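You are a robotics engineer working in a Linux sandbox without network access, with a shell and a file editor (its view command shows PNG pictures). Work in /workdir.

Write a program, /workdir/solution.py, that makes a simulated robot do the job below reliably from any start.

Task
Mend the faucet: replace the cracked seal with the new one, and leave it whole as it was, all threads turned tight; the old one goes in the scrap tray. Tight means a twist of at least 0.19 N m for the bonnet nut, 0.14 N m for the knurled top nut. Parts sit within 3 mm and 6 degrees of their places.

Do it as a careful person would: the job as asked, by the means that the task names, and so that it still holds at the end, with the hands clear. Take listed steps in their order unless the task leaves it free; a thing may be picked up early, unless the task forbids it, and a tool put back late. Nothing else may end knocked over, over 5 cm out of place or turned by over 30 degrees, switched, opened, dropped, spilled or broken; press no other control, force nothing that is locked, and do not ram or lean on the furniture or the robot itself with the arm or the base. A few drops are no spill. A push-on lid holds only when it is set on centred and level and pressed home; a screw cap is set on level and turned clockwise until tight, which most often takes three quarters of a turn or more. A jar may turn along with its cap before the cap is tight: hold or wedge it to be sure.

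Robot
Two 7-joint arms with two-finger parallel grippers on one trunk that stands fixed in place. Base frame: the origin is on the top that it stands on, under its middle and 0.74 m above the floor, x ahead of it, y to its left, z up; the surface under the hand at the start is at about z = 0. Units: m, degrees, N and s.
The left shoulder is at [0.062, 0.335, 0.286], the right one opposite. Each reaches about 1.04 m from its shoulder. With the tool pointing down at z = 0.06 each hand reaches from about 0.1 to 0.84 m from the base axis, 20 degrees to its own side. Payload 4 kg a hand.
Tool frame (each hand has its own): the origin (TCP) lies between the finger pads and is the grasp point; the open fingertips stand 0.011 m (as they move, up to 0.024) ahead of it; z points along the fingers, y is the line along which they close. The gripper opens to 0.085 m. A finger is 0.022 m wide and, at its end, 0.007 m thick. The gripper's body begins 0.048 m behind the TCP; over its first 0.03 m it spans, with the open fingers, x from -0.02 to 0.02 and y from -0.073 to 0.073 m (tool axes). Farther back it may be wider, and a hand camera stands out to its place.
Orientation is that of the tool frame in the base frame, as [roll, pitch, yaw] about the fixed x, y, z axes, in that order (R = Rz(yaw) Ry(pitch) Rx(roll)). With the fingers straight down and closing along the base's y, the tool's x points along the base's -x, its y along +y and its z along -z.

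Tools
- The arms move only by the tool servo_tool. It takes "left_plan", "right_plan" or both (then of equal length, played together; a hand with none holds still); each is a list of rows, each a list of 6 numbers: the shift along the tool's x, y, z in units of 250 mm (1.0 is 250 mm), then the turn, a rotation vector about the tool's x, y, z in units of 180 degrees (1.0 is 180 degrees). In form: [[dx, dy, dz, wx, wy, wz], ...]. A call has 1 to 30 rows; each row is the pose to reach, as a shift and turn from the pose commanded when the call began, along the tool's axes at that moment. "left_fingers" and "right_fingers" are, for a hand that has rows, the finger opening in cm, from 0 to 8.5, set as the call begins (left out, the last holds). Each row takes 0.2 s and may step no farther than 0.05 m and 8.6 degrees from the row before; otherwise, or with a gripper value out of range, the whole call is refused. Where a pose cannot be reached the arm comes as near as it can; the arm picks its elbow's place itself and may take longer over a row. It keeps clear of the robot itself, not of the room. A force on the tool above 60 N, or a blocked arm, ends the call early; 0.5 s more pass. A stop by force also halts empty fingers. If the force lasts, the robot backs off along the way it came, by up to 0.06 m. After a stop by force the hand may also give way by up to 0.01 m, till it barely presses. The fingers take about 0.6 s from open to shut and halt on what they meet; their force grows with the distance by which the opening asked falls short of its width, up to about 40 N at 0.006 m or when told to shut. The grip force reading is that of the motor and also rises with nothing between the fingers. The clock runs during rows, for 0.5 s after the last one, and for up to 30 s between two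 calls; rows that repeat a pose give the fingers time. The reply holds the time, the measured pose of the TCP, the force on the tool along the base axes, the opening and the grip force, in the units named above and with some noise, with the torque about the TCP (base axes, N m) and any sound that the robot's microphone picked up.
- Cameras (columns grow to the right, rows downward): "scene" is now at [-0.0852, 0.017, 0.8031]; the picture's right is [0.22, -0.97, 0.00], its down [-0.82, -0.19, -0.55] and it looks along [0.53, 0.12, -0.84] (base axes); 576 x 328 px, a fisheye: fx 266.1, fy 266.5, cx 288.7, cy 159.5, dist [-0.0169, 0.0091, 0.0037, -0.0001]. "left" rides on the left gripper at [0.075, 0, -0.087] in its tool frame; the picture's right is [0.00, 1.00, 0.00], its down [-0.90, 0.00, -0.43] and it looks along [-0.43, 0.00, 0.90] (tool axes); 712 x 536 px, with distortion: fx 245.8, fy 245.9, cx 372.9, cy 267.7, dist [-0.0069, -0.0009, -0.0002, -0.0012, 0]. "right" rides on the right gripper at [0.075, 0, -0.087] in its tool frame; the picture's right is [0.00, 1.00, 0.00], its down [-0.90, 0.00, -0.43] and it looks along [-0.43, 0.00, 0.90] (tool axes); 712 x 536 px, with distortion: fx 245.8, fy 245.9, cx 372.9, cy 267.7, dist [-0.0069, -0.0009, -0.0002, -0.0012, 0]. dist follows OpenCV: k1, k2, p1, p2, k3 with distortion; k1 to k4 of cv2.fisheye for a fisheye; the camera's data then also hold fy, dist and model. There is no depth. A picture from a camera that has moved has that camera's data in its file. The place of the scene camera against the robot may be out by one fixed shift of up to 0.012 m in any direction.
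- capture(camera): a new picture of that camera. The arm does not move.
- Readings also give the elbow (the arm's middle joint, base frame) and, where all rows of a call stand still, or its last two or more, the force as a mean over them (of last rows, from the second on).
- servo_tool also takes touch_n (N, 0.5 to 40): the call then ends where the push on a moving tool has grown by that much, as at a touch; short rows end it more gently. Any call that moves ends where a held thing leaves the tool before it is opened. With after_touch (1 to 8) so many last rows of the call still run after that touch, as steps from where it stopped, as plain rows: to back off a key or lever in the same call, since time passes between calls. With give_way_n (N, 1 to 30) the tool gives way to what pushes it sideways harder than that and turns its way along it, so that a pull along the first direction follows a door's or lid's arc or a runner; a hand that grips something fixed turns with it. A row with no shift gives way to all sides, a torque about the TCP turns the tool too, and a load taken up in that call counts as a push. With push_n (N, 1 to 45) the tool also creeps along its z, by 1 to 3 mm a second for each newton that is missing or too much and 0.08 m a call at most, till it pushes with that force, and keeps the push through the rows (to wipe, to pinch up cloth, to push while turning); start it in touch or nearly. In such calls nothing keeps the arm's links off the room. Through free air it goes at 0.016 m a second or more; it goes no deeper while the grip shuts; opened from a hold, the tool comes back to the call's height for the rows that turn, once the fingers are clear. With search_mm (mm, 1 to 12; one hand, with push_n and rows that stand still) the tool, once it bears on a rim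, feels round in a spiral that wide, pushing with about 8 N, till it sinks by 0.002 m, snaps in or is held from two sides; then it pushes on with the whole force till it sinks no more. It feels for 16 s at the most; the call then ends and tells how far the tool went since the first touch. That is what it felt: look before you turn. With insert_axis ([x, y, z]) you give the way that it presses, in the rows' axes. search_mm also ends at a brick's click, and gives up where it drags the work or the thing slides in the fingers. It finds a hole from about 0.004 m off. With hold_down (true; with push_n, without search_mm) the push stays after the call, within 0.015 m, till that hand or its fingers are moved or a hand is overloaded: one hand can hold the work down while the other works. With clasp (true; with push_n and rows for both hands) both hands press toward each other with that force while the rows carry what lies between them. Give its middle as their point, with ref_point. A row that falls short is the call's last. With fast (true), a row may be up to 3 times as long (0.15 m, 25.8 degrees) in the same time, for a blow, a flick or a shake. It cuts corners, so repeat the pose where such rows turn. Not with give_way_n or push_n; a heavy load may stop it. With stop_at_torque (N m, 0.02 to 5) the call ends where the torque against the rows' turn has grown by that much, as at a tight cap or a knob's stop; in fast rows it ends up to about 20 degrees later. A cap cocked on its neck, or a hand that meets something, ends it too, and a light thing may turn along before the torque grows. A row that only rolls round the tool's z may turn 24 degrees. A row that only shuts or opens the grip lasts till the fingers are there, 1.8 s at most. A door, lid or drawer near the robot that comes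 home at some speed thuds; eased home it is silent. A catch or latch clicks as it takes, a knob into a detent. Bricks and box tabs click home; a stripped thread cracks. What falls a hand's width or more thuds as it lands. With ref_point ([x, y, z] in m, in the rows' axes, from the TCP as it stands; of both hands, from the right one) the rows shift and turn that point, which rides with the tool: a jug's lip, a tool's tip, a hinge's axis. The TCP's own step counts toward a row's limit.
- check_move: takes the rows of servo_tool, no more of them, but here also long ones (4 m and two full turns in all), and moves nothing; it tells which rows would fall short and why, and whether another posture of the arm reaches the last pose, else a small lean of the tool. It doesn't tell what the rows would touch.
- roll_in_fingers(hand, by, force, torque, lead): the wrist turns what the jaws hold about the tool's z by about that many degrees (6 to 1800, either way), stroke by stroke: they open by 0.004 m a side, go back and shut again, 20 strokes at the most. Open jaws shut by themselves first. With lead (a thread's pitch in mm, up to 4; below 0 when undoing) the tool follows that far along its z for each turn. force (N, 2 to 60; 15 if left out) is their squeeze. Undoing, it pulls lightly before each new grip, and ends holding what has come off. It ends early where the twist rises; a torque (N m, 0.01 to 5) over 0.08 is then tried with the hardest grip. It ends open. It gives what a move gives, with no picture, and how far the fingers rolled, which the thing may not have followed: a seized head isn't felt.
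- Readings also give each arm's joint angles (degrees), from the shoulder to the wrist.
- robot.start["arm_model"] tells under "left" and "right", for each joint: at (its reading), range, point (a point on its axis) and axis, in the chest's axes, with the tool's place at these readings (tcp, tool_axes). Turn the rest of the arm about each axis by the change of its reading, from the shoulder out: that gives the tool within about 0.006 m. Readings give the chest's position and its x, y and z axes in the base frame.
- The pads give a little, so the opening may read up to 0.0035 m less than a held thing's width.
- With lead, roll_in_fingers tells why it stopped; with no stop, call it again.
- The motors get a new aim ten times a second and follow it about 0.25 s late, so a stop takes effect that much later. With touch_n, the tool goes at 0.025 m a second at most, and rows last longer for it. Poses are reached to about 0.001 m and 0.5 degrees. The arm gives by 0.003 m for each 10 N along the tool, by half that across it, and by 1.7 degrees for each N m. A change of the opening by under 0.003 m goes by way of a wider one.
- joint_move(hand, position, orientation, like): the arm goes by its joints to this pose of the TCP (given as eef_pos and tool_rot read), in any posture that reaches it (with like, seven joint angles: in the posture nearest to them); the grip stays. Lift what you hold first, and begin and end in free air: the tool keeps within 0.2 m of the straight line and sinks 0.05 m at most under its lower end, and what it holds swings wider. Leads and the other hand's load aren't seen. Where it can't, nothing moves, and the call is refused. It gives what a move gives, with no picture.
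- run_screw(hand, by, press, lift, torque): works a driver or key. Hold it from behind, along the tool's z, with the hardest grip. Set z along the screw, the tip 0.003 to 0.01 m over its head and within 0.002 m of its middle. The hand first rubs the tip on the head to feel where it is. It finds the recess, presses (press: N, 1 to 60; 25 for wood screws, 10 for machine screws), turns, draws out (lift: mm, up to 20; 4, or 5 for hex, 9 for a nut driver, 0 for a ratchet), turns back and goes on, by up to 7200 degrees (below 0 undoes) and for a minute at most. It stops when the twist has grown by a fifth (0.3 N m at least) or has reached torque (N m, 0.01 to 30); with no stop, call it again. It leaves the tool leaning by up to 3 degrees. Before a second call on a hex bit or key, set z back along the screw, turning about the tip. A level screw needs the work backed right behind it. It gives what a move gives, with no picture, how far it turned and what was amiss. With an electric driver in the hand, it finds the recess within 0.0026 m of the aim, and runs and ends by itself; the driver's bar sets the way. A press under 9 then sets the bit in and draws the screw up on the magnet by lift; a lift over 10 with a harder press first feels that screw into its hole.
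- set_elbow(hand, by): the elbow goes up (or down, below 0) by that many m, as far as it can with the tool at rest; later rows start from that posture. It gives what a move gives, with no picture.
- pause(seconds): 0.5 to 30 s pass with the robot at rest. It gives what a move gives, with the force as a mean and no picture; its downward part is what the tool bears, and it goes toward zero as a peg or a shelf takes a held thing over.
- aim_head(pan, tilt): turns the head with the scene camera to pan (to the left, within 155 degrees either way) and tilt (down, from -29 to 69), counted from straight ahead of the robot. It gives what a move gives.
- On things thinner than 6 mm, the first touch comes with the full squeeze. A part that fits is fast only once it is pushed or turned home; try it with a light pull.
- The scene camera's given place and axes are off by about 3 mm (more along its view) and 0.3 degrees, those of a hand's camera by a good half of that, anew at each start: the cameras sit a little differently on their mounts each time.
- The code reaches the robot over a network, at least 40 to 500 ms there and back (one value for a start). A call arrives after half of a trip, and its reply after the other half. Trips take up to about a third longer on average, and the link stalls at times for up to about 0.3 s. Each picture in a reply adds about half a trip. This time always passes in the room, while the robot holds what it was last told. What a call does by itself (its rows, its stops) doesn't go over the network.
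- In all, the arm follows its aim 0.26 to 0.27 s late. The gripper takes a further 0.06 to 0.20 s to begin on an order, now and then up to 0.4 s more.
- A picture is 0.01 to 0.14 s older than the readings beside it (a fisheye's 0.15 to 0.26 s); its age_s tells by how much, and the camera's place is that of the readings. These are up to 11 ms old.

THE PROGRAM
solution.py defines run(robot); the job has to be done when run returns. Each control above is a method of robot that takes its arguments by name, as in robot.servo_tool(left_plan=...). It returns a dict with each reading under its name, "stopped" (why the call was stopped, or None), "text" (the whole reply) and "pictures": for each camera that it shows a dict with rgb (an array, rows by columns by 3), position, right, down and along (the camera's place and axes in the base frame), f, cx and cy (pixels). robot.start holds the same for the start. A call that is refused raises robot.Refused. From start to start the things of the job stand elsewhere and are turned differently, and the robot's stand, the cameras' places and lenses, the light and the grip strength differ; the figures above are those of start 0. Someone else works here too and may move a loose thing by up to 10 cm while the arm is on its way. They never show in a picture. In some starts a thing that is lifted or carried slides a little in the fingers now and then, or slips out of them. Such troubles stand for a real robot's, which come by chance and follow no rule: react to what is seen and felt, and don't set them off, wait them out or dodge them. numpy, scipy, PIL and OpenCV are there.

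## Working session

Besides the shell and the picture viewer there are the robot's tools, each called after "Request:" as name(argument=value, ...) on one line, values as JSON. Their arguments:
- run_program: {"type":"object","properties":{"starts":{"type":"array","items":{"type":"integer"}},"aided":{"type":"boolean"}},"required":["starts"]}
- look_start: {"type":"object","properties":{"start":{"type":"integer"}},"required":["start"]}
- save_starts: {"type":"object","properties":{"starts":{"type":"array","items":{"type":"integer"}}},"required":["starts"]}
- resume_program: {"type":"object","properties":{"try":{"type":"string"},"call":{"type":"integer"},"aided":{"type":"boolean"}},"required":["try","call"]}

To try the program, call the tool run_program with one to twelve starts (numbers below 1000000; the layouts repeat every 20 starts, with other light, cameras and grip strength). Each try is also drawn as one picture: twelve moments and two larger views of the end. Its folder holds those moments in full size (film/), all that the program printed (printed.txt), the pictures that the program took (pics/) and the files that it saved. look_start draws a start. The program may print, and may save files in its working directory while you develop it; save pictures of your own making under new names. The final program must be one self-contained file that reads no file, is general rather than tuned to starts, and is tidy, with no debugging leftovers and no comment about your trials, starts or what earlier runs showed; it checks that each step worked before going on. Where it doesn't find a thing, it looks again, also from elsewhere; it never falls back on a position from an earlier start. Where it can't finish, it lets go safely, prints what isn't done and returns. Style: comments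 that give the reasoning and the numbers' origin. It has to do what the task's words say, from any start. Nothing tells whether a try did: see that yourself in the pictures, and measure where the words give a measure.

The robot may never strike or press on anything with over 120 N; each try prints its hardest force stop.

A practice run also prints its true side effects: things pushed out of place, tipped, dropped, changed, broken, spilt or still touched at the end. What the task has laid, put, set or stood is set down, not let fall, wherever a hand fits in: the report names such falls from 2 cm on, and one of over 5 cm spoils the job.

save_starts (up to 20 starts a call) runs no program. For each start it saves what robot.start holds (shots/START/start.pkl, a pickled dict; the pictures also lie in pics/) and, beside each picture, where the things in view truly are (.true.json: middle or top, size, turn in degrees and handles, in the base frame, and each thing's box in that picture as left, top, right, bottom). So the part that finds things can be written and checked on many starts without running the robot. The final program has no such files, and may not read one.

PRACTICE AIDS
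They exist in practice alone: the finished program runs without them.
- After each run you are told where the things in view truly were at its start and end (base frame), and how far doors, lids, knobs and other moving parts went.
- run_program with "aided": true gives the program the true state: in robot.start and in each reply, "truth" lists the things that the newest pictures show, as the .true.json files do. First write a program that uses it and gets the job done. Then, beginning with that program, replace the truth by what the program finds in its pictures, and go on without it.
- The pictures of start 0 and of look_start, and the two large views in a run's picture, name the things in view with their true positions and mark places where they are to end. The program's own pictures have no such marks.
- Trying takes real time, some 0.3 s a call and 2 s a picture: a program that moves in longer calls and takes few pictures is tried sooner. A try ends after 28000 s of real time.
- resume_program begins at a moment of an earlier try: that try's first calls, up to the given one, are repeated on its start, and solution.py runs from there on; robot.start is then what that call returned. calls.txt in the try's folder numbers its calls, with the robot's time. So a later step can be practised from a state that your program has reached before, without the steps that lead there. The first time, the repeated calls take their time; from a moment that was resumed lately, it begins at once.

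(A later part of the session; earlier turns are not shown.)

```bash
cd /workdir; ls; ls src dev runs | head -100; wc -l src/*; cat src/a_core.py
```

```text
dev
pics
runs
shots
solution.py
src
start0
dev:
cam.py
data.py
e1.py
e2.py
e3.py
e4.py
e5.py
e6.py
e7.py
e8.py
e9.py
fake.py
fk.sh
kin.py
last.sh
lib0.py
lib1.py
lib2.py
mont.py
s1.py
s2.py
s3.py
t_ik.py

runs:
002_start0
003_start0
004_start0
005_start0
006_start0
007_start0
008_start0
009_start0
010_start0
011_start0
012_start1
012_start12
012_start13
012_start14
012_start16
012_start17
012_start19
012_start2
012_start3
012_start4
012_start5
012_start9
013_start9
014_start0

src:
a_core.py
b_plan.py
c_truth.py
d_job.py
e_aided.py
  207 src/a_core.py
  153 src/b_plan.py
   69 src/c_truth.py
  471 src/d_job.py
    8 src/e_aided.py
  908 total
"""Mend the faucet: take it apart, swap the cracked seal for the new one, build it up again."""
from dataclasses import dataclass

import cv2
import numpy as np
from scipy import ndimage, optimize
from scipy.spatial.transform import Rotation

UP = np.array([0.0, 0.0, 1.0])


class Trouble(Exception):
    """Something that the program cannot put right."""


class Dropped(Exception):
    """The part in the hand has left it."""


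# ---------------------------------------------------------------- geometry

def expm(w):
    return Rotation.from_rotvec(w).as_matrix()


def logm(R):
    return Rotation.from_matrix(R).as_rotvec()


def rot_z(angle):
    return expm([0, 0, np.radians(angle)])


def rot_y(angle):
    return expm([0, np.radians(angle), 0])


def wrap(angle):
    return (angle + 180) % 360 - 180


def bearing(v):
    return np.degrees(np.arctan2(v[1], v[0]))


def at_height(p, z):
    return np.array([p[0], p[1], z])


def pointing(yaw, tilt=0.0):
    """Tool axes for fingers that point down. The hand's camera looks along `yaw`.
    A tilt swings the fingers toward that yaw and so lowers the camera; below 0 it raises it."""
    return rot_z(yaw) @ rot_y(-tilt) @ np.diag([-1.0, 1.0, -1.0])


def yaw_of(R):
    return np.degrees(np.arctan2(-R[0, 1], R[1, 1]))


def tip_ahead(width):
    """How far the fingertips stand ahead of the TCP. They ride on links of 57 mm,
    which gives the stated 11 mm when open and 24 mm when nearly shut."""
    return np.sqrt(0.0571 ** 2 - (width / 2 - 0.005) ** 2) - 0.0321


def straight(start, p, R=None, step=0.045, turn=None):
    """Poses in even steps, each within a row's limits (0.05 m, 8.6 degrees)."""
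    p0, R0 = start
    R = R0 if R is None else R
    turn = wrap(yaw_of(R) - yaw_of(R0)) if turn is None else turn
    lean = logm(R0.T @ rot_z(-turn) @ R)
    angle = abs(turn) + np.degrees(np.linalg.norm(lean))
    n = int(max(1, np.ceil(np.linalg.norm(p - p0) / step), np.ceil(angle / 8.3)))
    return [(p0 + (p - p0) * t, rot_z(turn * t) @ R0 @ expm(lean * t)) for t in np.arange(1, n + 1) / n]


def rolled(start, angle):
    """Poses that only roll about the tool's z; such a row may turn 24 degrees."""
    n = int(max(1, np.ceil(abs(angle) / 23.5)))
    return [(start[0], start[1] @ rot_z(angle * t)) for t in np.arange(1, n + 1) / n]


# ---------------------------------------------------------------- the arm

# Each move ends about 0.5 mm and 0.15 degrees (one sigma) off its aim.
WOBBLE = np.diag([0.0005 ** 2] * 3 + [np.radians(0.15) ** 2] * 3)
WRIST_BEHIND = 0.31           # from the TCP, in the arm's model
WRIST_REACH = (0.26, 0.705)   # from the shoulder, with the elbow well inside its range
UPRIGHT_REACH = 0.66          # what that leaves for an upright hand at carrying height


class Arm:
    """Moves one hand to poses given in the base frame.

    servo_tool counts rows from the commanded pose, which is not reported. It is carried
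    along here as `aim`, and a Kalman filter ties it to the readings whenever the hand is free.
    """

    def __init__(self, robot, side):
        self.robot, self.side = robot, side
        start = robot.start
        self.shoulder = start["chest position"] + np.array(start["chest axes"]).T @ start["arm_model"][side]["point"][1]
        self.note(robot.start)
        self.aim, self.doubt = (self.pos, self.rot), WOBBLE.copy()

    def note(self, reply):
        def reading(name):
            return np.array(reply[f"{self.side}_{name}"], float)
        self.pos, self.force, self.torque = reading("eef_pos"), reading("wrist_force"), reading("torque")
        self.rot = Rotation.from_euler("xyz", reading("tool_rot"), degrees=True).as_matrix()
        self.width = float(reading("width"))
        self.last_joint = reading("joint angles")[6] * np.sign(self.shoulder[1])  # the right arm reads mirrored

    def plan(self, poses):
        p0, R0 = self.aim
        rows = [[*map(float, R0.T @ (p - p0) / 0.25), *map(float, logm(R0.T @ R) / np.pi)] for p, R in poses]
        return {f"{self.side}_plan": rows}

    def call(self, poses, fingers, bound, options):
        options = {**options, **self.plan(poses)}
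        if fingers is not None:
            options[f"{self.side}_fingers"] = round(100 * fingers, 2)
        reply = self.robot.servo_tool(**options)
        self.note(reply)
        stop = reply["stopped"] or ("out of reach" if "out of reach" in reply["text"] else None)
        p, R = poses[-1]
        shift = p - self.aim[0]
        if stop and "row's line" in stop and np.linalg.norm(shift) > 1e-4:
            # After a touch the command stays on the path, as far along as the tool got.
            along = shift / np.linalg.norm(shift)
            p, R = min(poses, key=lambda pose: np.linalg.norm(pose[0] - self.pos))
            self.aim = (p + along * ((self.pos - p) @ along), R)
            self.doubt[:3, :3] += np.outer(along, along) * 0.001 ** 2
            return stop
        if stop:
            self.aim, self.doubt = (self.pos, self.rot), WOBBLE.copy()
            return stop
        spread = np.eye(6)
        spread[:3, 3:] = -np.cross(np.eye(3), shift)
        self.doubt = spread @ self.doubt @ spread.T + WOBBLE * (0.02 + np.linalg.norm(shift))
        if not bound and np.linalg.norm(self.force) < 3.2:
            error = np.r_[self.pos - p, logm(self.rot @ R.T)]
            if np.linalg.norm(error[:3]) > 0.003 or np.linalg.norm(error[3:]) > np.radians(1):
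                self.doubt += 4 * np.diag(error ** 2)
            gain = self.doubt @ np.linalg.inv(self.doubt + WOBBLE)
            fix, self.doubt = gain @ error, self.doubt - gain @ self.doubt
            p, R = p + fix[:3], expm(fix[3:]) @ R
        self.aim = (p, R)
        return None

    def play(self, poses, fingers=None, rest=1, bound=False, **options):
        """Runs the poses, then `rest` still rows. Returns why it stopped early, or None.
        `bound` says that the hand holds something fixed, which pulls it off its aim."""
        poses = poses + poses[-1:] * rest
        stop = self.call(poses[:30], fingers, bound or len(poses) > 30, options)
        if stop or len(poses) <= 30:
            return stop
        return self.play(poses[30:], None, 0, bound, **options)

    def move(self, p, R=None, step=0.045, **options):
        return self.play(straight(self.aim, p, R, step), **options)

    def rise(self, z, **options):
        return self.move(at_height(self.aim[0], z), **options)

    def grip(self, opening):
        self.play([self.aim], opening, rest=0, bound=True)

    def winding(self):
        """How far the wrist is rolled from its middle. With the elbow up, this is its last joint's angle;
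        by swinging the elbow the arm gets to about 220 degrees either way."""
        p, R = self.aim
        return self.last_joint + wrap(180 - yaw_of(R) + bearing(p - self.shoulder) - self.last_joint)

    def wind(self, winding):
        self.play(rolled(self.aim, winding - self.winding()))

    def route(self, p, yaw, tilt=0.0):
        """Poses that lead to this one. For a large turn the hand stands upright, swings along with
        the arm, and rolls at the goal, the way round that keeps the wrist within its range."""
        p0, R0 = self.aim
        turn, R = wrap(yaw - yaw_of(R0)), pointing(yaw, tilt)
        swing = wrap(bearing(p - self.shoulder) - bearing(p0 - self.shoulder))
        goal = self.winding() + swing - turn
        if abs(turn) < 45 and abs(goal) < 195:
            return straight(self.aim, p, R)
        outward = at_height(p - self.shoulder, 0)
        turn_at = p - outward * max(0, 1 - UPRIGHT_REACH / np.linalg.norm(outward))
        poses = straight(self.aim, p0, pointing(yaw_of(R0)))
        poses += straight(poses[-1], turn_at, pointing(yaw_of(R0) + swing))
        poses += rolled(poses[-1], (goal if abs(goal) < 185 else wrap(goal)) - self.winding())
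        return poses + straight(poses[-1], p, R)

    def reaches(self, p, yaw, tilt, via):
        """Whether the arm gets to p by coming down from the height `via`."""
        R, above = pointing(yaw, tilt), at_height(p, via)
        spans = [np.linalg.norm(q - WRIST_BEHIND * R[:, 2] - self.shoulder) for q in (above, p)]
        if min(spans) < WRIST_REACH[0] or max(spans) > WRIST_REACH[1]:
            return False
        poses = self.route(above, yaw, tilt)[2::3] + [(above, R), (p, R)]
        return "fall short" not in self.robot.check_move(**self.plan(poses))["text"]

    def travel(self, p, yaw, tilt=0.0, **options):
        return self.play(self.route(p, yaw, tilt), **options)

    def lift_elbow(self):
        self.note(self.robot.set_elbow(hand=self.side, by=0.3))
```

```bash
cd /workdir; cat src/b_plan.py src/c_truth.py src/e_aided.py
```

```text
# ---------------------------------------------------------------- the faucet

@dataclass(eq=False)
class Part:
    """A part's measures in m, taken from pictures and by touch. Its foot is the middle of its underside."""
    name: str
    radius: float
    height: float
    seat: float               # height of the foot when it sits on the faucet
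    entry: float              # height of the foot where its hole has to find a close fit
    bite: float               # how far above the foot the pads end
    tilt: float = 0.0         # of the hand, which has to lean where the post would meet its palm
    pitch: float = 0.0        # of its thread
    twist: float = 0.0        # N m to which it is turned tight
    least_twist: float = 0.0  # N m that the task asks for
    spot: np.ndarray = None   # its foot while it lies on the table
    heading: float = 0.0      # for the lever: where its arm points there

    @property
    def opening(self):
        return 2 * self.radius + 0.016


LEAN = 38.0          # lets the palm pass the stem, and keeps the camera off the table
FAR_LEAN = 45.0      # brings the wrist near enough for a tray 0.9 m from the shoulder
CARRY = 0.19         # TCP height at which anything held clears the faucet's top (0.137)
THREAD_TURNS = 6     # both nuts
PEG = -0.11          # the spout's peg, along the board from the post
PEG_TOP = 0.039
BOARD_TOP = 0.006
TRAY_SIZE = np.array([0.12, 0.10])
TRAY_TOP, TRAY_FLOOR = 0.026, 0.004
TUBE_GRIP = np.array([0.052, 0.0, 0.022])  # from the spout's foot to the tube near its centre of mass
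TUBE_WIDTH = 0.0187
SPOUT_PARKED = -75.0   # turn of the spout on its peg: clear of post, tray and the leaning hand
SPOUT_SAG = 8.0        # it hangs on the peg by that much


def make_parts():
    return {
        "top nut": Part("top nut", 0.012, 0.017, 0.120, 0.128, 0.0023, 0, 0.001, 0.27, 0.14),
        "lever": Part("lever", 0.012, 0.017, 0.103, 0.115, 0.002),
        "dome": Part("dome", 0.024, 0.017, 0.086, 0.093, 0.002),
        "bonnet": Part("bonnet nut", 0.025, 0.028, 0.0645, 0.076, 0.004, 0, 0.0015, 0.38, 0.19),
        "ring": Part("glide ring", 0.0235, 0.011, 0.053, 0.075, 0.003, LEAN),
        "spout": Part("spout", 0.024, 0.034, 0.019, 0.075, 0.0),
        "old seal": Part("cracked seal", 0.024, 0.010, 0.009, 0.075, 0.002, LEAN),
        "new seal": Part("new seal", 0.024, 0.010, 0.009, 0.075, 0.002, LEAN),
    }


def grasp_point(part, foot, yaw, tilt):
    """The TCP at which the pads' lowest point lies on the part's axis, just above its foot."""
    lowest = np.array([0.011 * np.sign(tilt), 0, tip_ahead(2 * part.radius)])
    return foot + part.bite * UP - pointing(yaw, tilt) @ lowest


def hand_points(opening):
    """Points all over the hand in the tool frame, from its stated measures, rounded up."""
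    half, points = opening / 2, []
    boxes = [((-0.011, 0.011), (half, half + 0.009), (-0.02, tip_ahead(opening))),   # pad
             ((-0.018, 0.018), (half, half + 0.03), (-0.048, -0.022)),                 # its links
             ((-0.025, 0.025), (0, 0.073), (-0.078, -0.048)),                         # palm
             ((-0.045, 0.045), (0, 0.055), (-0.2, -0.085)),                           # wrist
             ((0.045, 0.105), (0, 0.045), (-0.125, -0.075))]                          # camera
    for box in boxes:
        ticks = [np.linspace(low, high, int(np.ceil((high - low) / 0.016)) + 1) for low, high in box]
        points.append(np.stack(np.meshgrid(*ticks), -1).reshape(-1, 3))
    points = np.vstack(points)
    return np.vstack([points, points * [1, -1, 1]])


def posts(a, b, radius, height):
    """A row of upright cylinders (x, y, radius, height) from a to b; all obstacles are made of these."""
    n = int(np.linalg.norm(b - a) / max(radius, 0.008)) + 2
    return [(*p[:2], radius, height) for p in np.linspace(a, b, n)]


def clearance(points, obstacles):
    """The least gap between these points and the obstacles, beside or above them."""
    o = np.array(obstacles)
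    middle = points.mean(0)
    o = o[np.hypot(*(o[:, :2] - middle[:2]).T) < 0.25 + o[:, 2]]
    if not len(o):
        return 1.0
    beside = np.hypot(points[:, None, 0] - o[:, 0], points[:, None, 1] - o[:, 1]) - o[:, 2]
    return np.maximum(beside, points[:, None, 2] - o[:, 3]).min()


class Bench:
    """What is known of the table and the things on it."""

    def __init__(self):
        self.parts = make_parts()
        self.axis = self.heading = None       # the faucet's post, and where the spout points
        self.tray = self.tray_heading = None
        self.outline = None                   # of the table top
        self.others = []                      # obstacles that are not part of the job
        self.spout_on_peg = False

    def place(self, ahead, aside=0.0, z=0.0):
        """A point counted from the post: ahead along the spout, aside along the lever."""
        return self.axis + rot_z(self.heading) @ [ahead, aside, z]

    def spout_room(self, on_peg):
        foot = self.place(PEG if on_peg else 0)
        way = rot_z(self.heading + SPOUT_PARKED * on_peg)[:, 0]
        top = 0.07 if on_peg else 0.095
        return [(*foot[:2], 0.028, 0.055)] + posts(foot, foot + 0.145 * way, 0.013, top)

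    def obstacles(self, without=None, at_post=False):
        """All that the hand has to keep off, less the part it is after and the post, if it works there."""
        found = self.others + [(*self.place(PEG)[:2], 0.014, PEG_TOP)]
        if self.spout_on_peg or not at_post:
            found += self.spout_room(self.spout_on_peg)
        if not at_post:
            found.append((*self.axis[:2], 0.026, 0.137))
            for aside in (-0.03, 0, 0.03):
                found += posts(self.place(-0.145, aside), self.place(0.072, aside), 0.016, BOARD_TOP + 0.002)
        if self.parts["lever"].spot is None:
            found += posts(self.axis, self.place(0, 0.065), 0.01, 0.122)
        corners = [self.tray + rot_z(self.tray_heading) @ [*(TRAY_SIZE / 2 - 0.003) * s, 0]
                   for s in ((1, 1), (1, -1), (-1, -1), (-1, 1), (1, 1))]
        for a, b in zip(corners, corners[1:]):
            found += posts(a, b, 0.004, TRAY_TOP)
        for part in self.parts.values():
            if part.spot is not None and part is not without:
                found.append((*part.spot[:2], part.radius + 0.002, part.height))
                if part.name == "lever":
                    found += posts(part.spot, part.spot + 0.066 * rot_z(part.heading)[:, 0], 0.009, part.height)
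        return found

    def kept_free(self):
        """Room that later steps need: for the spout, the leaning hand, and round the new seal."""
        room = self.spout_room(False) + self.spout_room(True) + [(*self.tray[:2], 0.08, 1)]
        room += posts(self.axis, self.place(0, -0.14), 0.04, 1)
        seal = self.parts["new seal"].spot
        return room + ([] if seal is None else [(*seal[:2], 0.045, 1)])

    def free_spots(self, part):
        """Places on the table with room round them, nearest to the faucet first."""
        taken = np.array(self.obstacles(part) + self.kept_free())
        ticks = np.arange(-0.36, 0.37, 0.015)
        spots = np.array([self.place(a, b) for a in ticks for b in ticks])
        gap = (np.linalg.norm(spots[:, None, :2] - taken[:, :2], axis=2) - taken[:, 2]).min(1)
        inside = np.array([cv2.pointPolygonTest(self.outline, tuple(map(float, s[:2])), True) for s in spots])
        good = (gap > part.radius + 0.028) & (inside > 0.07)
        others = np.array(self.others)
        from_others = (np.linalg.norm(spots[:, None, :2] - others[:, :2], axis=2) - others[:, 2]).min(1)
        cost = np.linalg.norm(spots - self.axis, axis=1) + np.maximum(0, 0.13 - inside) + np.maximum(0, 0.16 - from_others)
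        return spots[good][np.argsort(cost[good])]

import pickle, sys, traceback, time
NAMES={'top nut':'knurled top nut','lever':'faucet lever','dome':'dome trim','bonnet nut':'bonnet nut','glide ring':'glide ring','spout':'swivel spout','cracked seal':'cracked seal','new seal':'new seal'}
class Eyes:
    def __init__(s, robot, arm, bench):
        s.robot,s.arm,s.bench=robot,arm,bench; s.n=0; s.T={}
    def log(s,text):
        a=s.arm
        with open('log.txt','a') as f: f.write(f"c{CALLS[0]} t={LAST[0].get('time_s')} {text} | p={a.pos.round(4).tolist()} F={a.force.tolist()} T={a.torque.tolist()} w={a.width} J7={a.last_joint} el={LAST[0].get('left_elbow',[0,0,0])[2]}\n")
    def note(s,tag,hold,part=None,cam='left'):
        r=s.robot.capture(camera=cam); c=dict(r['pictures'][cam]); a=s.arm
        c['rgb']=cv2.imencode('.png',c['rgb'])[1].tobytes()
        T={}
        for t in r.get('truth') or []: T.setdefault(t['name'],{}).update(t)
        s.T.update(T); part=hold.part if hold else part
        d=dict(tag=tag,cam=c,truth=r.get('truth'),p=a.pos,R=a.rot,w=a.width,F=a.force,part=part.name if part else None,foot=hold.foot if hold else None,tilt=hold.tilt if hold else None,call=CALLS[0],axis=s.bench.axis,spot=part.spot if part else None)
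        with open('data.pks','ab') as f: pickle.dump(d,f)
        txt=''
        if part and NAMES[part.name] in T:
            t=T[NAMES[part.name]]; txt=f"true {t['centre']} yaw {t['yaw']} tilt {t['tilt']}"
            if hold:
                Rl=a.rot@pointing(0,hold.tilt).T
                off={'lever':[-0.03,0,0.0085],'spout':[0.069*(1 if hold.tilt<-15 else -1),0,0.036]}.get(part.name,[0,0,part.height/2])
                txt+=f" inhand {(1000*Rl.T@(np.array(t['centre'])-(a.pos+a.rot@hold.foot+Rl@off))).round(1).tolist()}"
        s.log(f"PIC {tag} {part.name if part else ''} {txt}")
        return T
    def survey(s):
        b,a=s.bench,s.arm
        s.arm.note(s.robot.aim_head(pan=0,tilt=64))
        T=s.note('scene',None,cam='scene')
        b.axis=at_height(T['knurled top nut']['centre'],0); b.heading=T['knurled top nut']['yaw']
        b.tray=at_height(T['scrap tray']['top'],0); b.tray_heading=T['scrap tray']['yaw']
        b.parts['new seal'].spot=at_height(T['new seal']['centre'],0)
        b.outline=np.array([b.place(x,y)[:2] for x,y in ((-0.42,-0.28),(0.5,-0.28),(0.5,0.5),(-0.42,0.5))],np.float32)
        b.others=[(0,0,0.07,1),(0.06,0.33,0.07,1),(0.06,-0.33,0.07,1)]
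        a.travel(b.place(0,0,0.29),b.heading+90); s.note('high',None)
        for k in (45,135,225,315):
            a.travel(b.place(0,0,0.18),b.heading+k,rest=2); s.note(f'v{k}',None)
        l=s.T['faucet leaflet']
        for x in np.arange(-0.2,0.201,0.02):
            for y in np.arange(-0.0865,0.09,0.02):
                p=np.array(l['centre'])+rot_z(l['yaw'])@[x,y,0]
                b.others.append((p[0],p[1],0.012,min(0.27,0.02+2*(y+0.0965))))
    def take(s,part,T,snap):
        if NAMES[part.name] not in T: return False
        t=T[NAMES[part.name]]; p=at_height(t['centre'],0)
        if part.name=='lever':
            h=t['yaw']+90; p=p-0.03*rot_z(h)[:,0]
            if abs(wrap(h-part.heading))>1.5: part.heading=h
        if part.spot is None or np.linalg.norm(p-part.spot)>snap:
            s.log(f'MOVED {part.name} {part.spot} -> {p}'); part.spot=p
        return True
    def locate(s,part):
        if s.take(part,s.note('locate',None,part),0.0015): return True
        part.spot=None; return False
    def search(s,part):
        if not s.take(part,s.note('search',None,part,cam='scene'),0) and not s.take(part,s.note('search',None,part),0): raise Trouble('not found '+part.name)
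CALLS=[0]; LAST=[{}]
class Counting:
    def __init__(s,robot): s.r=robot; s.start=robot.start; s.Refused=robot.Refused
    def __getattr__(s,name):
        def f(**kw):
            r=getattr(s.r,name)(**kw); CALLS[0]+=1
            if 'time_s' in r and 'left_eef_pos' in r: LAST[0]=r
            extra=[l for l in r['text'].split('\n') if not l.startswith(('time_s','left_','right_','chest','head pan','left joints allow','right joints allow','stops so')) and 'as much as was asked' not in l and l.strip()]
            if extra and name!='capture':
                with open('log.txt','a') as g: g.write(f'c{CALLS[0]} !! {name} '+' | '.join(extra)[:400]+'\n')
            return r
        return f

def run(robot):
    job=Job(Counting(robot))
    try: job.mend(); print('DONE')
    except Exception as e:
        job.eyes.log('EXC '+traceback.format_exc()); print('FAILED',repr(e))
        for k in range(2): job.eyes.note('fail',job.hold); job.arm.note(robot.pause(seconds=1))
        job.eyes.note('fail',None,cam='scene')
```

```bash
cd /workdir; cat src/d_job.py
```

```text
# ---------------------------------------------------------------- the job

STROKE = 376.0  # 16 rows of roll; half of it either way is within the wrist's range
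FIRST_STROKE = 232.0  # a full call of rows that also shift


def search_pattern(reach):
    """Offsets (along the pads, across them) to try for a hole; the pads leave more doubt along them."""
    points = [(0.0014 * (i + j % 2 / 2), 0.0012 * j) for i in range(-8, 9) for j in range(-2, 3)]
    return sorted((p for p in points if abs(p[0]) <= reach), key=lambda p: np.hypot(p[0], 2.5 * p[1]))


@dataclass
class Hold:
    """A part in the hand: its foot in the tool frame, and the hand's tilt at which it is level."""
    part: Part
    foot: np.ndarray
    tilt: float
    width: float


class Job:
    def __init__(self, robot):
        self.robot = robot
        self.arm, self.idle_arm = Arm(robot, "left"), Arm(robot, "right")
        self.bench = Bench()
        self.eyes = Eyes(robot, self.arm, self.bench)
        self.hold = None

    # ------------------------------------------------------------ getting to know the place

    def survey(self):
        arm, bench = self.arm, self.bench
        for hand in (self.idle_arm, arm):
            hand.rise(max(hand.aim[0][2], 0.40))
            side = np.sign(hand.shoulder[1])
            hand.travel(np.array([0.33, 0.33 * side, 0.42]), 90 - 45 * side)
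        arm.wind(0)
        arm.lift_elbow()
        self.eyes.survey()
        self.feel_axis()

    def feel_axis(self):
        """Two grips on the top nut, a quarter turn apart: each pulls the hand onto the post's axis."""
        arm, bench, nut = self.arm, self.bench, self.bench.parts["top nut"]
        for yaw in (bench.heading + 270, bench.heading):
            grasp = grasp_point(nut, bench.place(0, 0, nut.seat), yaw, 0)
            arm.travel(grasp + 0.022 * UP, yaw, fingers=nut.opening)
            if arm.move(grasp, touch_n=5):
                raise Trouble("the hand does not get down beside the top nut")
            arm.grip(0)
            if abs(arm.width - 2 * nut.radius) > 0.003:
                raise Trouble("the top nut is not where the pictures show it")
            across = at_height(arm.rot[:, 1], 0)
            bench.axis = bench.axis + across * (across @ (arm.pos + 0.016 * arm.rot[:, 2] - bench.axis))
            arm.grip(nut.opening)
            arm.rise(grasp[2] + 0.022)

    # ------------------------------------------------------------ holding and carrying

    def tcp_for(self, foot, yaw):
        return foot - pointing(yaw, self.hold.tilt) @ self.hold.foot

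    def held_foot(self):
        return self.arm.pos + self.arm.rot @ self.hold.foot

    def shut_on(self, part, foot, tilt):
        """Shuts the fingers, and says whether their width is that of the part."""
        arm = self.arm
        arm.grip(0)
        expected = TUBE_WIDTH if part.name == "spout" else 2 * part.radius
        if abs(arm.width - expected) > 0.0035:
            return False
        self.hold = Hold(part, arm.rot.T @ (foot - arm.pos) * [1, 0, 1], tilt, arm.width)
        return True

    def let_go(self):
        self.arm.grip(0.04 if self.hold.part.name == "spout" else self.hold.part.opening)
        self.hold = None

    def check_hold(self):
        if self.arm.width < self.hold.width - 0.006:
            raise Dropped

    def carry(self, foot, yaw):
        """Takes the held part up and across to carrying height over `foot`."""
        if self.arm.aim[0][2] < CARRY - 0.005:
            self.arm.rise(CARRY)
            self.check_hold()
        self.arm.travel(at_height(self.tcp_for(foot, yaw), CARRY), yaw, self.hold.tilt)
        self.check_hold()

    def lower(self, foot, yaw, step=0.045, **options):
        stop = self.arm.move(self.tcp_for(foot, yaw), pointing(yaw, self.hold.tilt), step, **options)
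        self.check_hold()
        return stop

    def hand_gap(self, part, tcp, yaw, tilt):
        points = tcp + hand_points(part.opening) @ pointing(yaw, tilt).T
        return clearance(points, self.bench.obstacles(part, np.linalg.norm((tcp - self.bench.axis)[:2]) < 0.02))

    def choose_yaw(self, part, foot, tilt, yaws, least_gap=0.004):
        """The yaw, earliest in `yaws` among equals, at which the hand has room and the arm reaches."""
        gaps = [min(self.hand_gap(part, grasp_point(part, foot, yaw, tilt), yaw, tilt), 0.012) for yaw in yaws]
        for k in np.argsort(-np.round(gaps, 3), kind="stable"):
            tcp = grasp_point(part, foot, yaws[k], tilt)
            if gaps[k] < least_gap:
                break
            if self.arm.reaches(tcp, yaws[k], tilt, CARRY):
                return yaws[k]
        return None

    def yaws_near(self, yaw):
        return [yaw + turn for turn in sorted(range(-165, 181, 15), key=abs)]

    # ------------------------------------------------------------ on the table

    def set_down(self, foot, yaw, floor=0.0):
        """Lowers the held part until it stands on what is under it, and lets go."""
        self.carry(foot, yaw)
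        self.eyes.note("over spot", self.hold)
        self.lower(at_height(foot, floor + 0.022), yaw)
        self.eyes.note("near spot", self.hold)
        self.lower(at_height(foot, floor + 0.003), yaw, touch_n=5)
        self.lower(at_height(foot, floor - 0.004), yaw, 0.0015, touch_n=3)
        stood = self.held_foot()
        self.let_go()
        return stood

    def park(self, tilts=()):
        """Stands the held part on a free spot, from which it can be taken again (also with `tilts`)."""
        part, tilt = self.hold.part, self.hold.tilt
        yaws = self.yaws_near(yaw_of(self.arm.aim[1]))
        for spot in self.bench.free_spots(part)[:120:2]:
            fitting = [yaw for yaw in yaws if part.name != "lever" or self.lever_fits(spot, yaw + 180)]
            yaw = self.choose_yaw(part, spot, tilt, fitting, 0.012)
            if yaw is None or any(self.choose_yaw(part, spot, t, yaws, 0.012) is None for t in tilts):
                continue
            part.spot, part.heading = at_height(self.set_down(spot, yaw), 0), yaw + 180
            self.arm.rise(self.arm.aim[0][2] + 0.05)
            self.eyes.note("parked", None, part)
            self.arm.rise(CARRY)
            return
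        raise Trouble(f"no free spot for the {part.name}")

    def lever_fits(self, spot, heading):
        tip = spot + 0.06 * rot_z(heading)[:, 0]
        return clearance(tip[None], self.bench.obstacles() + self.bench.kept_free()) > 0.02

    def pick(self, part, tilt, next_yaw):
        """Takes a part from the table, wherever it lies now."""
        arm = self.arm
        for _ in range(6):
            if part.spot is None:
                self.eyes.search(part)
            yaws = [part.heading + 180] if part.name == "lever" else self.yaws_near(next_yaw)
            yaw, used = self.choose_yaw(part, part.spot, tilt, yaws), tilt
            if yaw is None:
                # No room to lean: it is first moved to where there is, with the hand upright.
                yaw, used = self.choose_yaw(part, part.spot, 0, yaws, -0.004), 0
            if yaw is None:
                raise Trouble(f"the hand has no room at the {part.name}")
            arm.travel(at_height(part.spot, CARRY), yaw, fingers=part.opening)
            self.eyes.note("high over", None, part)
            arm.rise(0.085)
            expected = part.spot
            if not self.eyes.locate(part) or np.linalg.norm(part.spot - expected) > 0.008:
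                arm.rise(CARRY)
                continue
            yaw = part.heading + 180 if part.name == "lever" else yaw
            grasp = grasp_point(part, part.spot, yaw, used)
            arm.move(grasp + (part.height + 0.006) * UP, pointing(yaw, used), rest=2)
            self.eyes.note("just over", None, part)
            if arm.move(grasp, touch_n=5) and arm.pos[2] > grasp[2] + 0.003 or not self.shut_on(part, part.spot, used):
                arm.grip(part.opening)
                arm.rise(CARRY)
                continue
            part.spot = None
            self.eyes.note("gripped", self.hold)
            arm.rise(grasp[2] + 0.04)
            self.check_hold()
            self.eyes.note("lifted", self.hold)
            if used == tilt:
                return
            self.park([tilt])
        raise Trouble(f"the {part.name} could not be picked up")

    # ------------------------------------------------------------ on the faucet

    def work_yaw(self, part):
        """The lever is gripped by its flats; a leaning hand comes from the side away from the lever."""
        if part.name == "lever":
            return self.bench.heading - 90
        if not part.tilt:
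            return self.bench.heading + 90
        foot, yaws = self.bench.place(0, 0, part.seat), self.yaws_near(self.bench.heading + 90)[:7]
        yaw = self.choose_yaw(part, foot, part.tilt, yaws, 0.0)
        if yaw is None:
            raise Trouble(f"the hand has no room to lean at the post")
        return yaw

    def reach_for(self, part, yaw):
        """Grips a part where it sits on the faucet."""
        arm, foot = self.arm, self.bench.place(0, 0, part.seat)
        grasp = grasp_point(part, foot, yaw, part.tilt)
        arm.travel(at_height(grasp, CARRY), yaw, part.tilt, fingers=part.opening)
        self.eyes.note("before", None, part)
        arm.move(grasp + (part.height + 0.004) * UP, rest=2)
        if arm.move(grasp, touch_n=5) and arm.pos[2] > grasp[2] + 0.003:
            raise Trouble(f"the hand does not get down beside the {part.name}")
        if not self.shut_on(part, foot, part.tilt):
            raise Trouble(f"the {part.name} is not in its place")
        self.eyes.note("gripped on", self.hold)

    def draw_off(self, yaw):
        """Lifts the held part off the post, slowly while the post still guides it."""
        part = self.hold.part
        if self.lower(self.bench.place(0, 0, part.entry + 0.006), yaw, touch_n=15):
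            raise Trouble(f"the {part.name} does not come off")
        self.arm.rise(CARRY)
        self.check_hold()
        self.eyes.note("drawn off", self.hold)

    def take_off(self, part):
        yaw = self.work_yaw(part)
        self.reach_for(part, yaw)
        self.draw_off(yaw)

    def slide_on(self, yaw, depth, touch=6.0):
        """Lowers the held part onto the post until its foot is at `depth`.
        Where it stands on a rim, it is lifted a little and tried again close by."""
        arm, part = self.arm, self.hold.part
        self.eyes.note("over post", self.hold)
        self.lower(self.bench.place(0, 0, 0.134), yaw, rest=2)
        self.eyes.note("at tip", self.hold)
        self.lower(self.bench.place(0, 0, part.entry + 0.005), yaw, touch_n=touch)
        self.eyes.note("at entry", self.hold)
        for along, across in search_pattern(0.006):
            aim = self.bench.axis + rot_z(yaw) @ [along, across, 0]
            self.lower(at_height(aim, self.held_foot()[2] + (0.003 if along or across else 0)), yaw)
            inside = max(depth - 0.002, part.entry - 0.006)
            self.lower(at_height(aim, inside), yaw, 0.00025 * touch, touch_n=touch)
            self.eyes.log(f"tap {part.name} {along:.4f} {across:.4f} foot {self.held_foot().round(4)}")
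            if self.held_foot()[2] < max(depth + 0.0015, part.entry - 0.003):
                break
        else:
            raise Trouble(f"the {part.name} does not go onto the post")
        for _ in range(8):
            # The post has pulled the hand into line; following it keeps the part from binding.
            foot = self.held_foot()
            if foot[2] > depth + 0.006:
                self.lower(at_height(foot, depth + 0.004), yaw, touch_n=touch)
            elif foot[2] > depth + 0.0012:
                self.lower(at_height(foot, depth - 0.002), yaw, 0.0015, touch_n=touch)
            else:
                self.eyes.note("seated", self.hold)
                return
            self.eyes.log(f"slide {part.name} foot {self.held_foot().round(4)}")
        raise Trouble(f"the {part.name} does not slide down to its seat")

    def put_on(self, part, bias=0.0):
        yaw = self.work_yaw(part) + bias
        self.pick(part, part.tilt, yaw)
        self.carry(self.bench.axis, yaw)
        self.slide_on(yaw, part.seat)
        self.let_go()
        self.arm.rise(CARRY)
        self.eyes.note("after", None, part)

    # ------------------------------------------------------------ threads

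    def on_axis(self, part, foot_z):
        return grasp_point(part, self.bench.place(0, 0, foot_z), 0, 0)

    def roll_back(self, part, foot_z, angle):
        """Opens a little, and rolls the hand round the nut for the next stroke."""
        poses = [self.arm.aim] + straight(self.arm.aim, self.on_axis(part, foot_z))
        self.arm.play(poses + rolled(poses[-1], angle), 2 * part.radius + 0.011, rest=0)

    def pull_meets_thread(self):
        """A 4 mm lift: the arm's give turns that into 8 N or more while the thread holds."""
        arm = self.arm
        start = arm.pos
        arm.move(at_height(arm.aim[0], start[2] + 0.004), rest=3, bound=True)
        self.eyes.log(f"pull dz {arm.pos[2] - start[2]:.4f} F {arm.force}")
        return arm.force[2] < -4.0

    def unscrew(self, part):
        arm, foot_z = self.arm, part.seat
        arm.travel(at_height(self.bench.axis, CARRY), yaw_of(arm.aim[1]), fingers=part.opening)
        arm.wind(STROKE / 2)
        self.reach_for(part, yaw_of(arm.aim[1]))
        rise = part.pitch * STROKE / 360
        for stroke in range(1, 13):
            # The hand pulls a little, by what the nut will rise in this stroke.
            pulled = self.on_axis(part, foot_z + rise)
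            arm.play([arm.aim] + [(pulled, R) for _, R in [arm.aim] + rolled(arm.aim, -STROKE)], 0, bound=True)
            foot_z = min(foot_z + rise, part.seat + THREAD_TURNS * part.pitch)
            if stroke * STROKE > (THREAD_TURNS - 0.5) * 360 and not self.pull_meets_thread():
                self.check_hold()
                self.draw_off(yaw_of(arm.aim[1]))
                return
            self.roll_back(part, foot_z, STROKE)
        raise Trouble(f"the {part.name} does not come loose")

    def screw_on(self, part):
        arm, start_z = self.arm, part.seat + THREAD_TURNS * part.pitch
        self.pick(part, 0, yaw_of(arm.aim[1]))
        self.carry(self.bench.axis, yaw_of(arm.aim[1]))
        arm.wind(-STROKE / 2)
        self.slide_on(yaw_of(arm.aim[1]), start_z + 0.0005, touch=4.0)
        # The nut may sit off the hand's axis, so the first stroke goes round the post's.
        centre = self.bench.axis
        pressed, R = at_height(arm.pos, arm.pos[2] - 0.0015), arm.aim[1]
        first = [(centre + rot_z(-a) @ (pressed - centre), rot_z(-a) @ R) for a in np.arange(0, FIRST_STROKE + 1, 8.0)]
        stop = arm.play(first, rest=0, bound=True, stop_at_torque=0.11)
        self.eyes.log(f"first stroke {stop}")
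        if stop or not self.pull_meets_thread():
            raise Trouble(f"the {part.name} does not take its thread")
        turned = FIRST_STROKE
        for stroke in range(8):
            foot_z = max(start_z - part.pitch * turned / 360, part.seat)
            self.roll_back(part, foot_z, -min(turned, STROKE))
            pressed = self.on_axis(part, foot_z - part.pitch)
            poses = [arm.aim] * 2 + [(pressed, R) for _, R in [arm.aim] + rolled(arm.aim, STROKE)]
            stop = arm.play(poses, 0, rest=0, bound=True, stop_at_torque=0.11)
            self.eyes.log(f"stroke {stroke} {stop}")
            if stop:
                self.tighten(part)
                break
            turned += STROKE
        else:
            raise Trouble(f"the {part.name} does not get tight")
        self.let_go()
        arm.rise(CARRY)
        self.eyes.note("after", None, part)

    def tighten(self, part):
        """Turns on in steps of 4 degrees, reading the twist at rest after each."""
        arm, twists = self.arm, []
        for _ in range(25):
            if arm.winding() > 200:
                self.roll_back(part, part.seat, -120)
                arm.grip(0)
            arm.play(rolled(arm.aim, 4), rest=3, bound=True)
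            twists.append(arm.torque[2])
            self.eyes.log(f"twist {twists[-1]}")
            if twists[-1] > part.twist + 0.08 or len(twists) > 1 and np.mean(twists[-2:]) > part.twist:
                return
        if np.mean(twists[-5:]) < 1.2 * part.least_twist:
            raise Trouble(f"the {part.name} does not get tight")

    # ------------------------------------------------------------ the spout

    def tube_grasp(self, foot, heading, sag, grip):
        """(TCP, yaw, tilt) for a grip on the tube, and the hub's foot. On the peg the spout sags about its hub's edge."""
        turn, tilt = grip
        edge = np.array([self.bench.parts["spout"].radius, 0, 0])
        tube, hub = (foot + rot_z(heading) @ (edge + rot_y(sag) @ (p - edge)) for p in (TUBE_GRIP, 0))
        yaw, tilt = heading + turn, tilt + (sag if turn else -sag)
        # The tube lies 10 mm inside the pads' ends.
        return (tube - pointing(yaw, tilt)[:, 2] * (tip_ahead(TUBE_WIDTH) - 0.010), yaw, tilt), hub

    def choose_tube_grip(self):
        """Best, the hand leans over the tube, with the camera right above the hub. Close to the
        shoulder the arm cannot fold that far, and the hand stands the other way round."""
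        bench = self.bench
        places = [(bench.place(0, 0, bench.parts["spout"].seat), bench.heading, 0),
                  (bench.place(PEG, 0, BOARD_TOP), bench.heading + SPOUT_PARKED, 0)]
        for grip in ((0, -25), (180, -10), (180, 0)):
            if all(self.arm.reaches(*self.tube_grasp(*place, grip)[0], CARRY) for place in places):
                return grip
        raise Trouble("the spout is out of reach")

    def grip_tube(self, foot, heading, sag):
        arm, spout = self.arm, self.bench.parts["spout"]
        (grasp, yaw, tilt), hub = self.tube_grasp(foot, heading, sag, self.tube_grip)
        arm.travel(at_height(grasp, CARRY), yaw, tilt, fingers=0.04)
        self.eyes.note("before", None, spout)
        arm.move(grasp + 0.03 * UP, rest=2)
        self.eyes.note("just over", None, spout)
        if arm.move(grasp, touch_n=5) and arm.pos[2] > grasp[2] + 0.003:
            raise Trouble("the hand does not get down beside the spout")
        if not self.shut_on(spout, hub, self.tube_grip[1]):
            raise Trouble("the spout is not in its place")
        self.eyes.note("gripped", self.hold)

    def spout_to_peg(self):
        bench, spout = self.bench, self.bench.parts["spout"]
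        self.tube_grip = self.choose_tube_grip()
        self.grip_tube(bench.place(0, 0, spout.seat), bench.heading, 0)
        self.draw_off(bench.heading + self.tube_grip[0])
        yaw = bench.heading + self.tube_grip[0] + SPOUT_PARKED
        self.carry(bench.place(PEG), yaw)
        self.eyes.note("over peg", self.hold)
        self.lower(bench.place(PEG, 0, PEG_TOP + 0.008), yaw)
        self.lower(bench.place(PEG, 0, BOARD_TOP + 0.003), yaw, touch_n=3)
        self.lower(bench.place(PEG, 0, BOARD_TOP - 0.002), yaw, 0.001, touch_n=3)
        if self.held_foot()[2] > BOARD_TOP + 0.006:
            raise Trouble("the spout does not go onto its peg")
        self.let_go()
        bench.spout_on_peg = True
        self.arm.rise(CARRY)
        self.eyes.note("after", None, spout)

    def spout_to_post(self):
        bench, spout = self.bench, self.bench.parts["spout"]
        self.grip_tube(bench.place(PEG, 0, BOARD_TOP), bench.heading + SPOUT_PARKED, SPOUT_SAG)
        self.arm.rise(self.arm.aim[0][2] + 0.045, step=0.01)
        bench.spout_on_peg = False
        self.eyes.note("lifted", self.hold)
        yaw = bench.heading + self.tube_grip[0] + 2
        self.carry(bench.axis, yaw)
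        self.slide_on(yaw, spout.seat, touch=3.5)
        self.let_go()
        self.arm.rise(CARRY)
        self.eyes.note("after", None, spout)

    # ------------------------------------------------------------ the old seal

    def tray_pose(self, seal, tilt):
        """A spot in the tray and a yaw at which the hand gets there; the tray's middle if it can."""
        bench = self.bench
        outward = bearing(bench.tray - self.arm.shoulder)
        nearer = rot_z(bench.tray_heading + 90 * round(wrap(outward + 180 - bench.tray_heading) / 90))[:, 0]
        for shift in (0, 0.012, 0.02):
            spot = at_height(bench.tray + shift * nearer, TRAY_FLOOR)
            yaw = self.choose_yaw(seal, spot, tilt, self.yaws_near(yaw_of(self.arm.aim[1])))
            if yaw is not None:
                return spot, yaw
        return None

    def scrap(self):
        seal = self.bench.parts["old seal"]
        goal = self.tray_pose(seal, self.hold.tilt)
        if goal is None:
            # A far tray is reached with the camera on top, so the seal is gripped anew.
            self.park([-FAR_LEAN])
            self.pick(seal, -FAR_LEAN, bearing(self.bench.tray - self.arm.shoulder) + 180)
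            self.arm.rise(CARRY)
            goal = self.tray_pose(seal, self.hold.tilt)
        if goal is None:
            raise Trouble("the tray is out of reach")
        self.set_down(*goal, TRAY_FLOOR)
        self.arm.rise(CARRY)
        self.eyes.note("after", None, seal)
        back = at_height(self.bench.axis, CARRY)
        self.arm.travel(back, yaw_of(self.arm.aim[1]))

    # ------------------------------------------------------------ all of it

    def mend(self):
        parts = self.bench.parts
        self.survey()
        for name in ("top nut", "lever", "dome", "bonnet", "ring"):
            (self.unscrew if parts[name].pitch else self.take_off)(parts[name])
            self.park()
        self.spout_to_peg()
        self.take_off(parts["old seal"])
        self.scrap()
        self.put_on(parts["new seal"])
        self.spout_to_post()
        self.put_on(parts["ring"])
        self.screw_on(parts["bonnet"])
        self.put_on(parts["dome"])
        self.put_on(parts["lever"], bias=2)
        self.screw_on(parts["top nut"])
        self.arm.travel(self.bench.place(0, -0.1, 0.28), yaw_of(self.arm.aim[1]), fingers=0.085)
        self.eyes.note("end", None)
```

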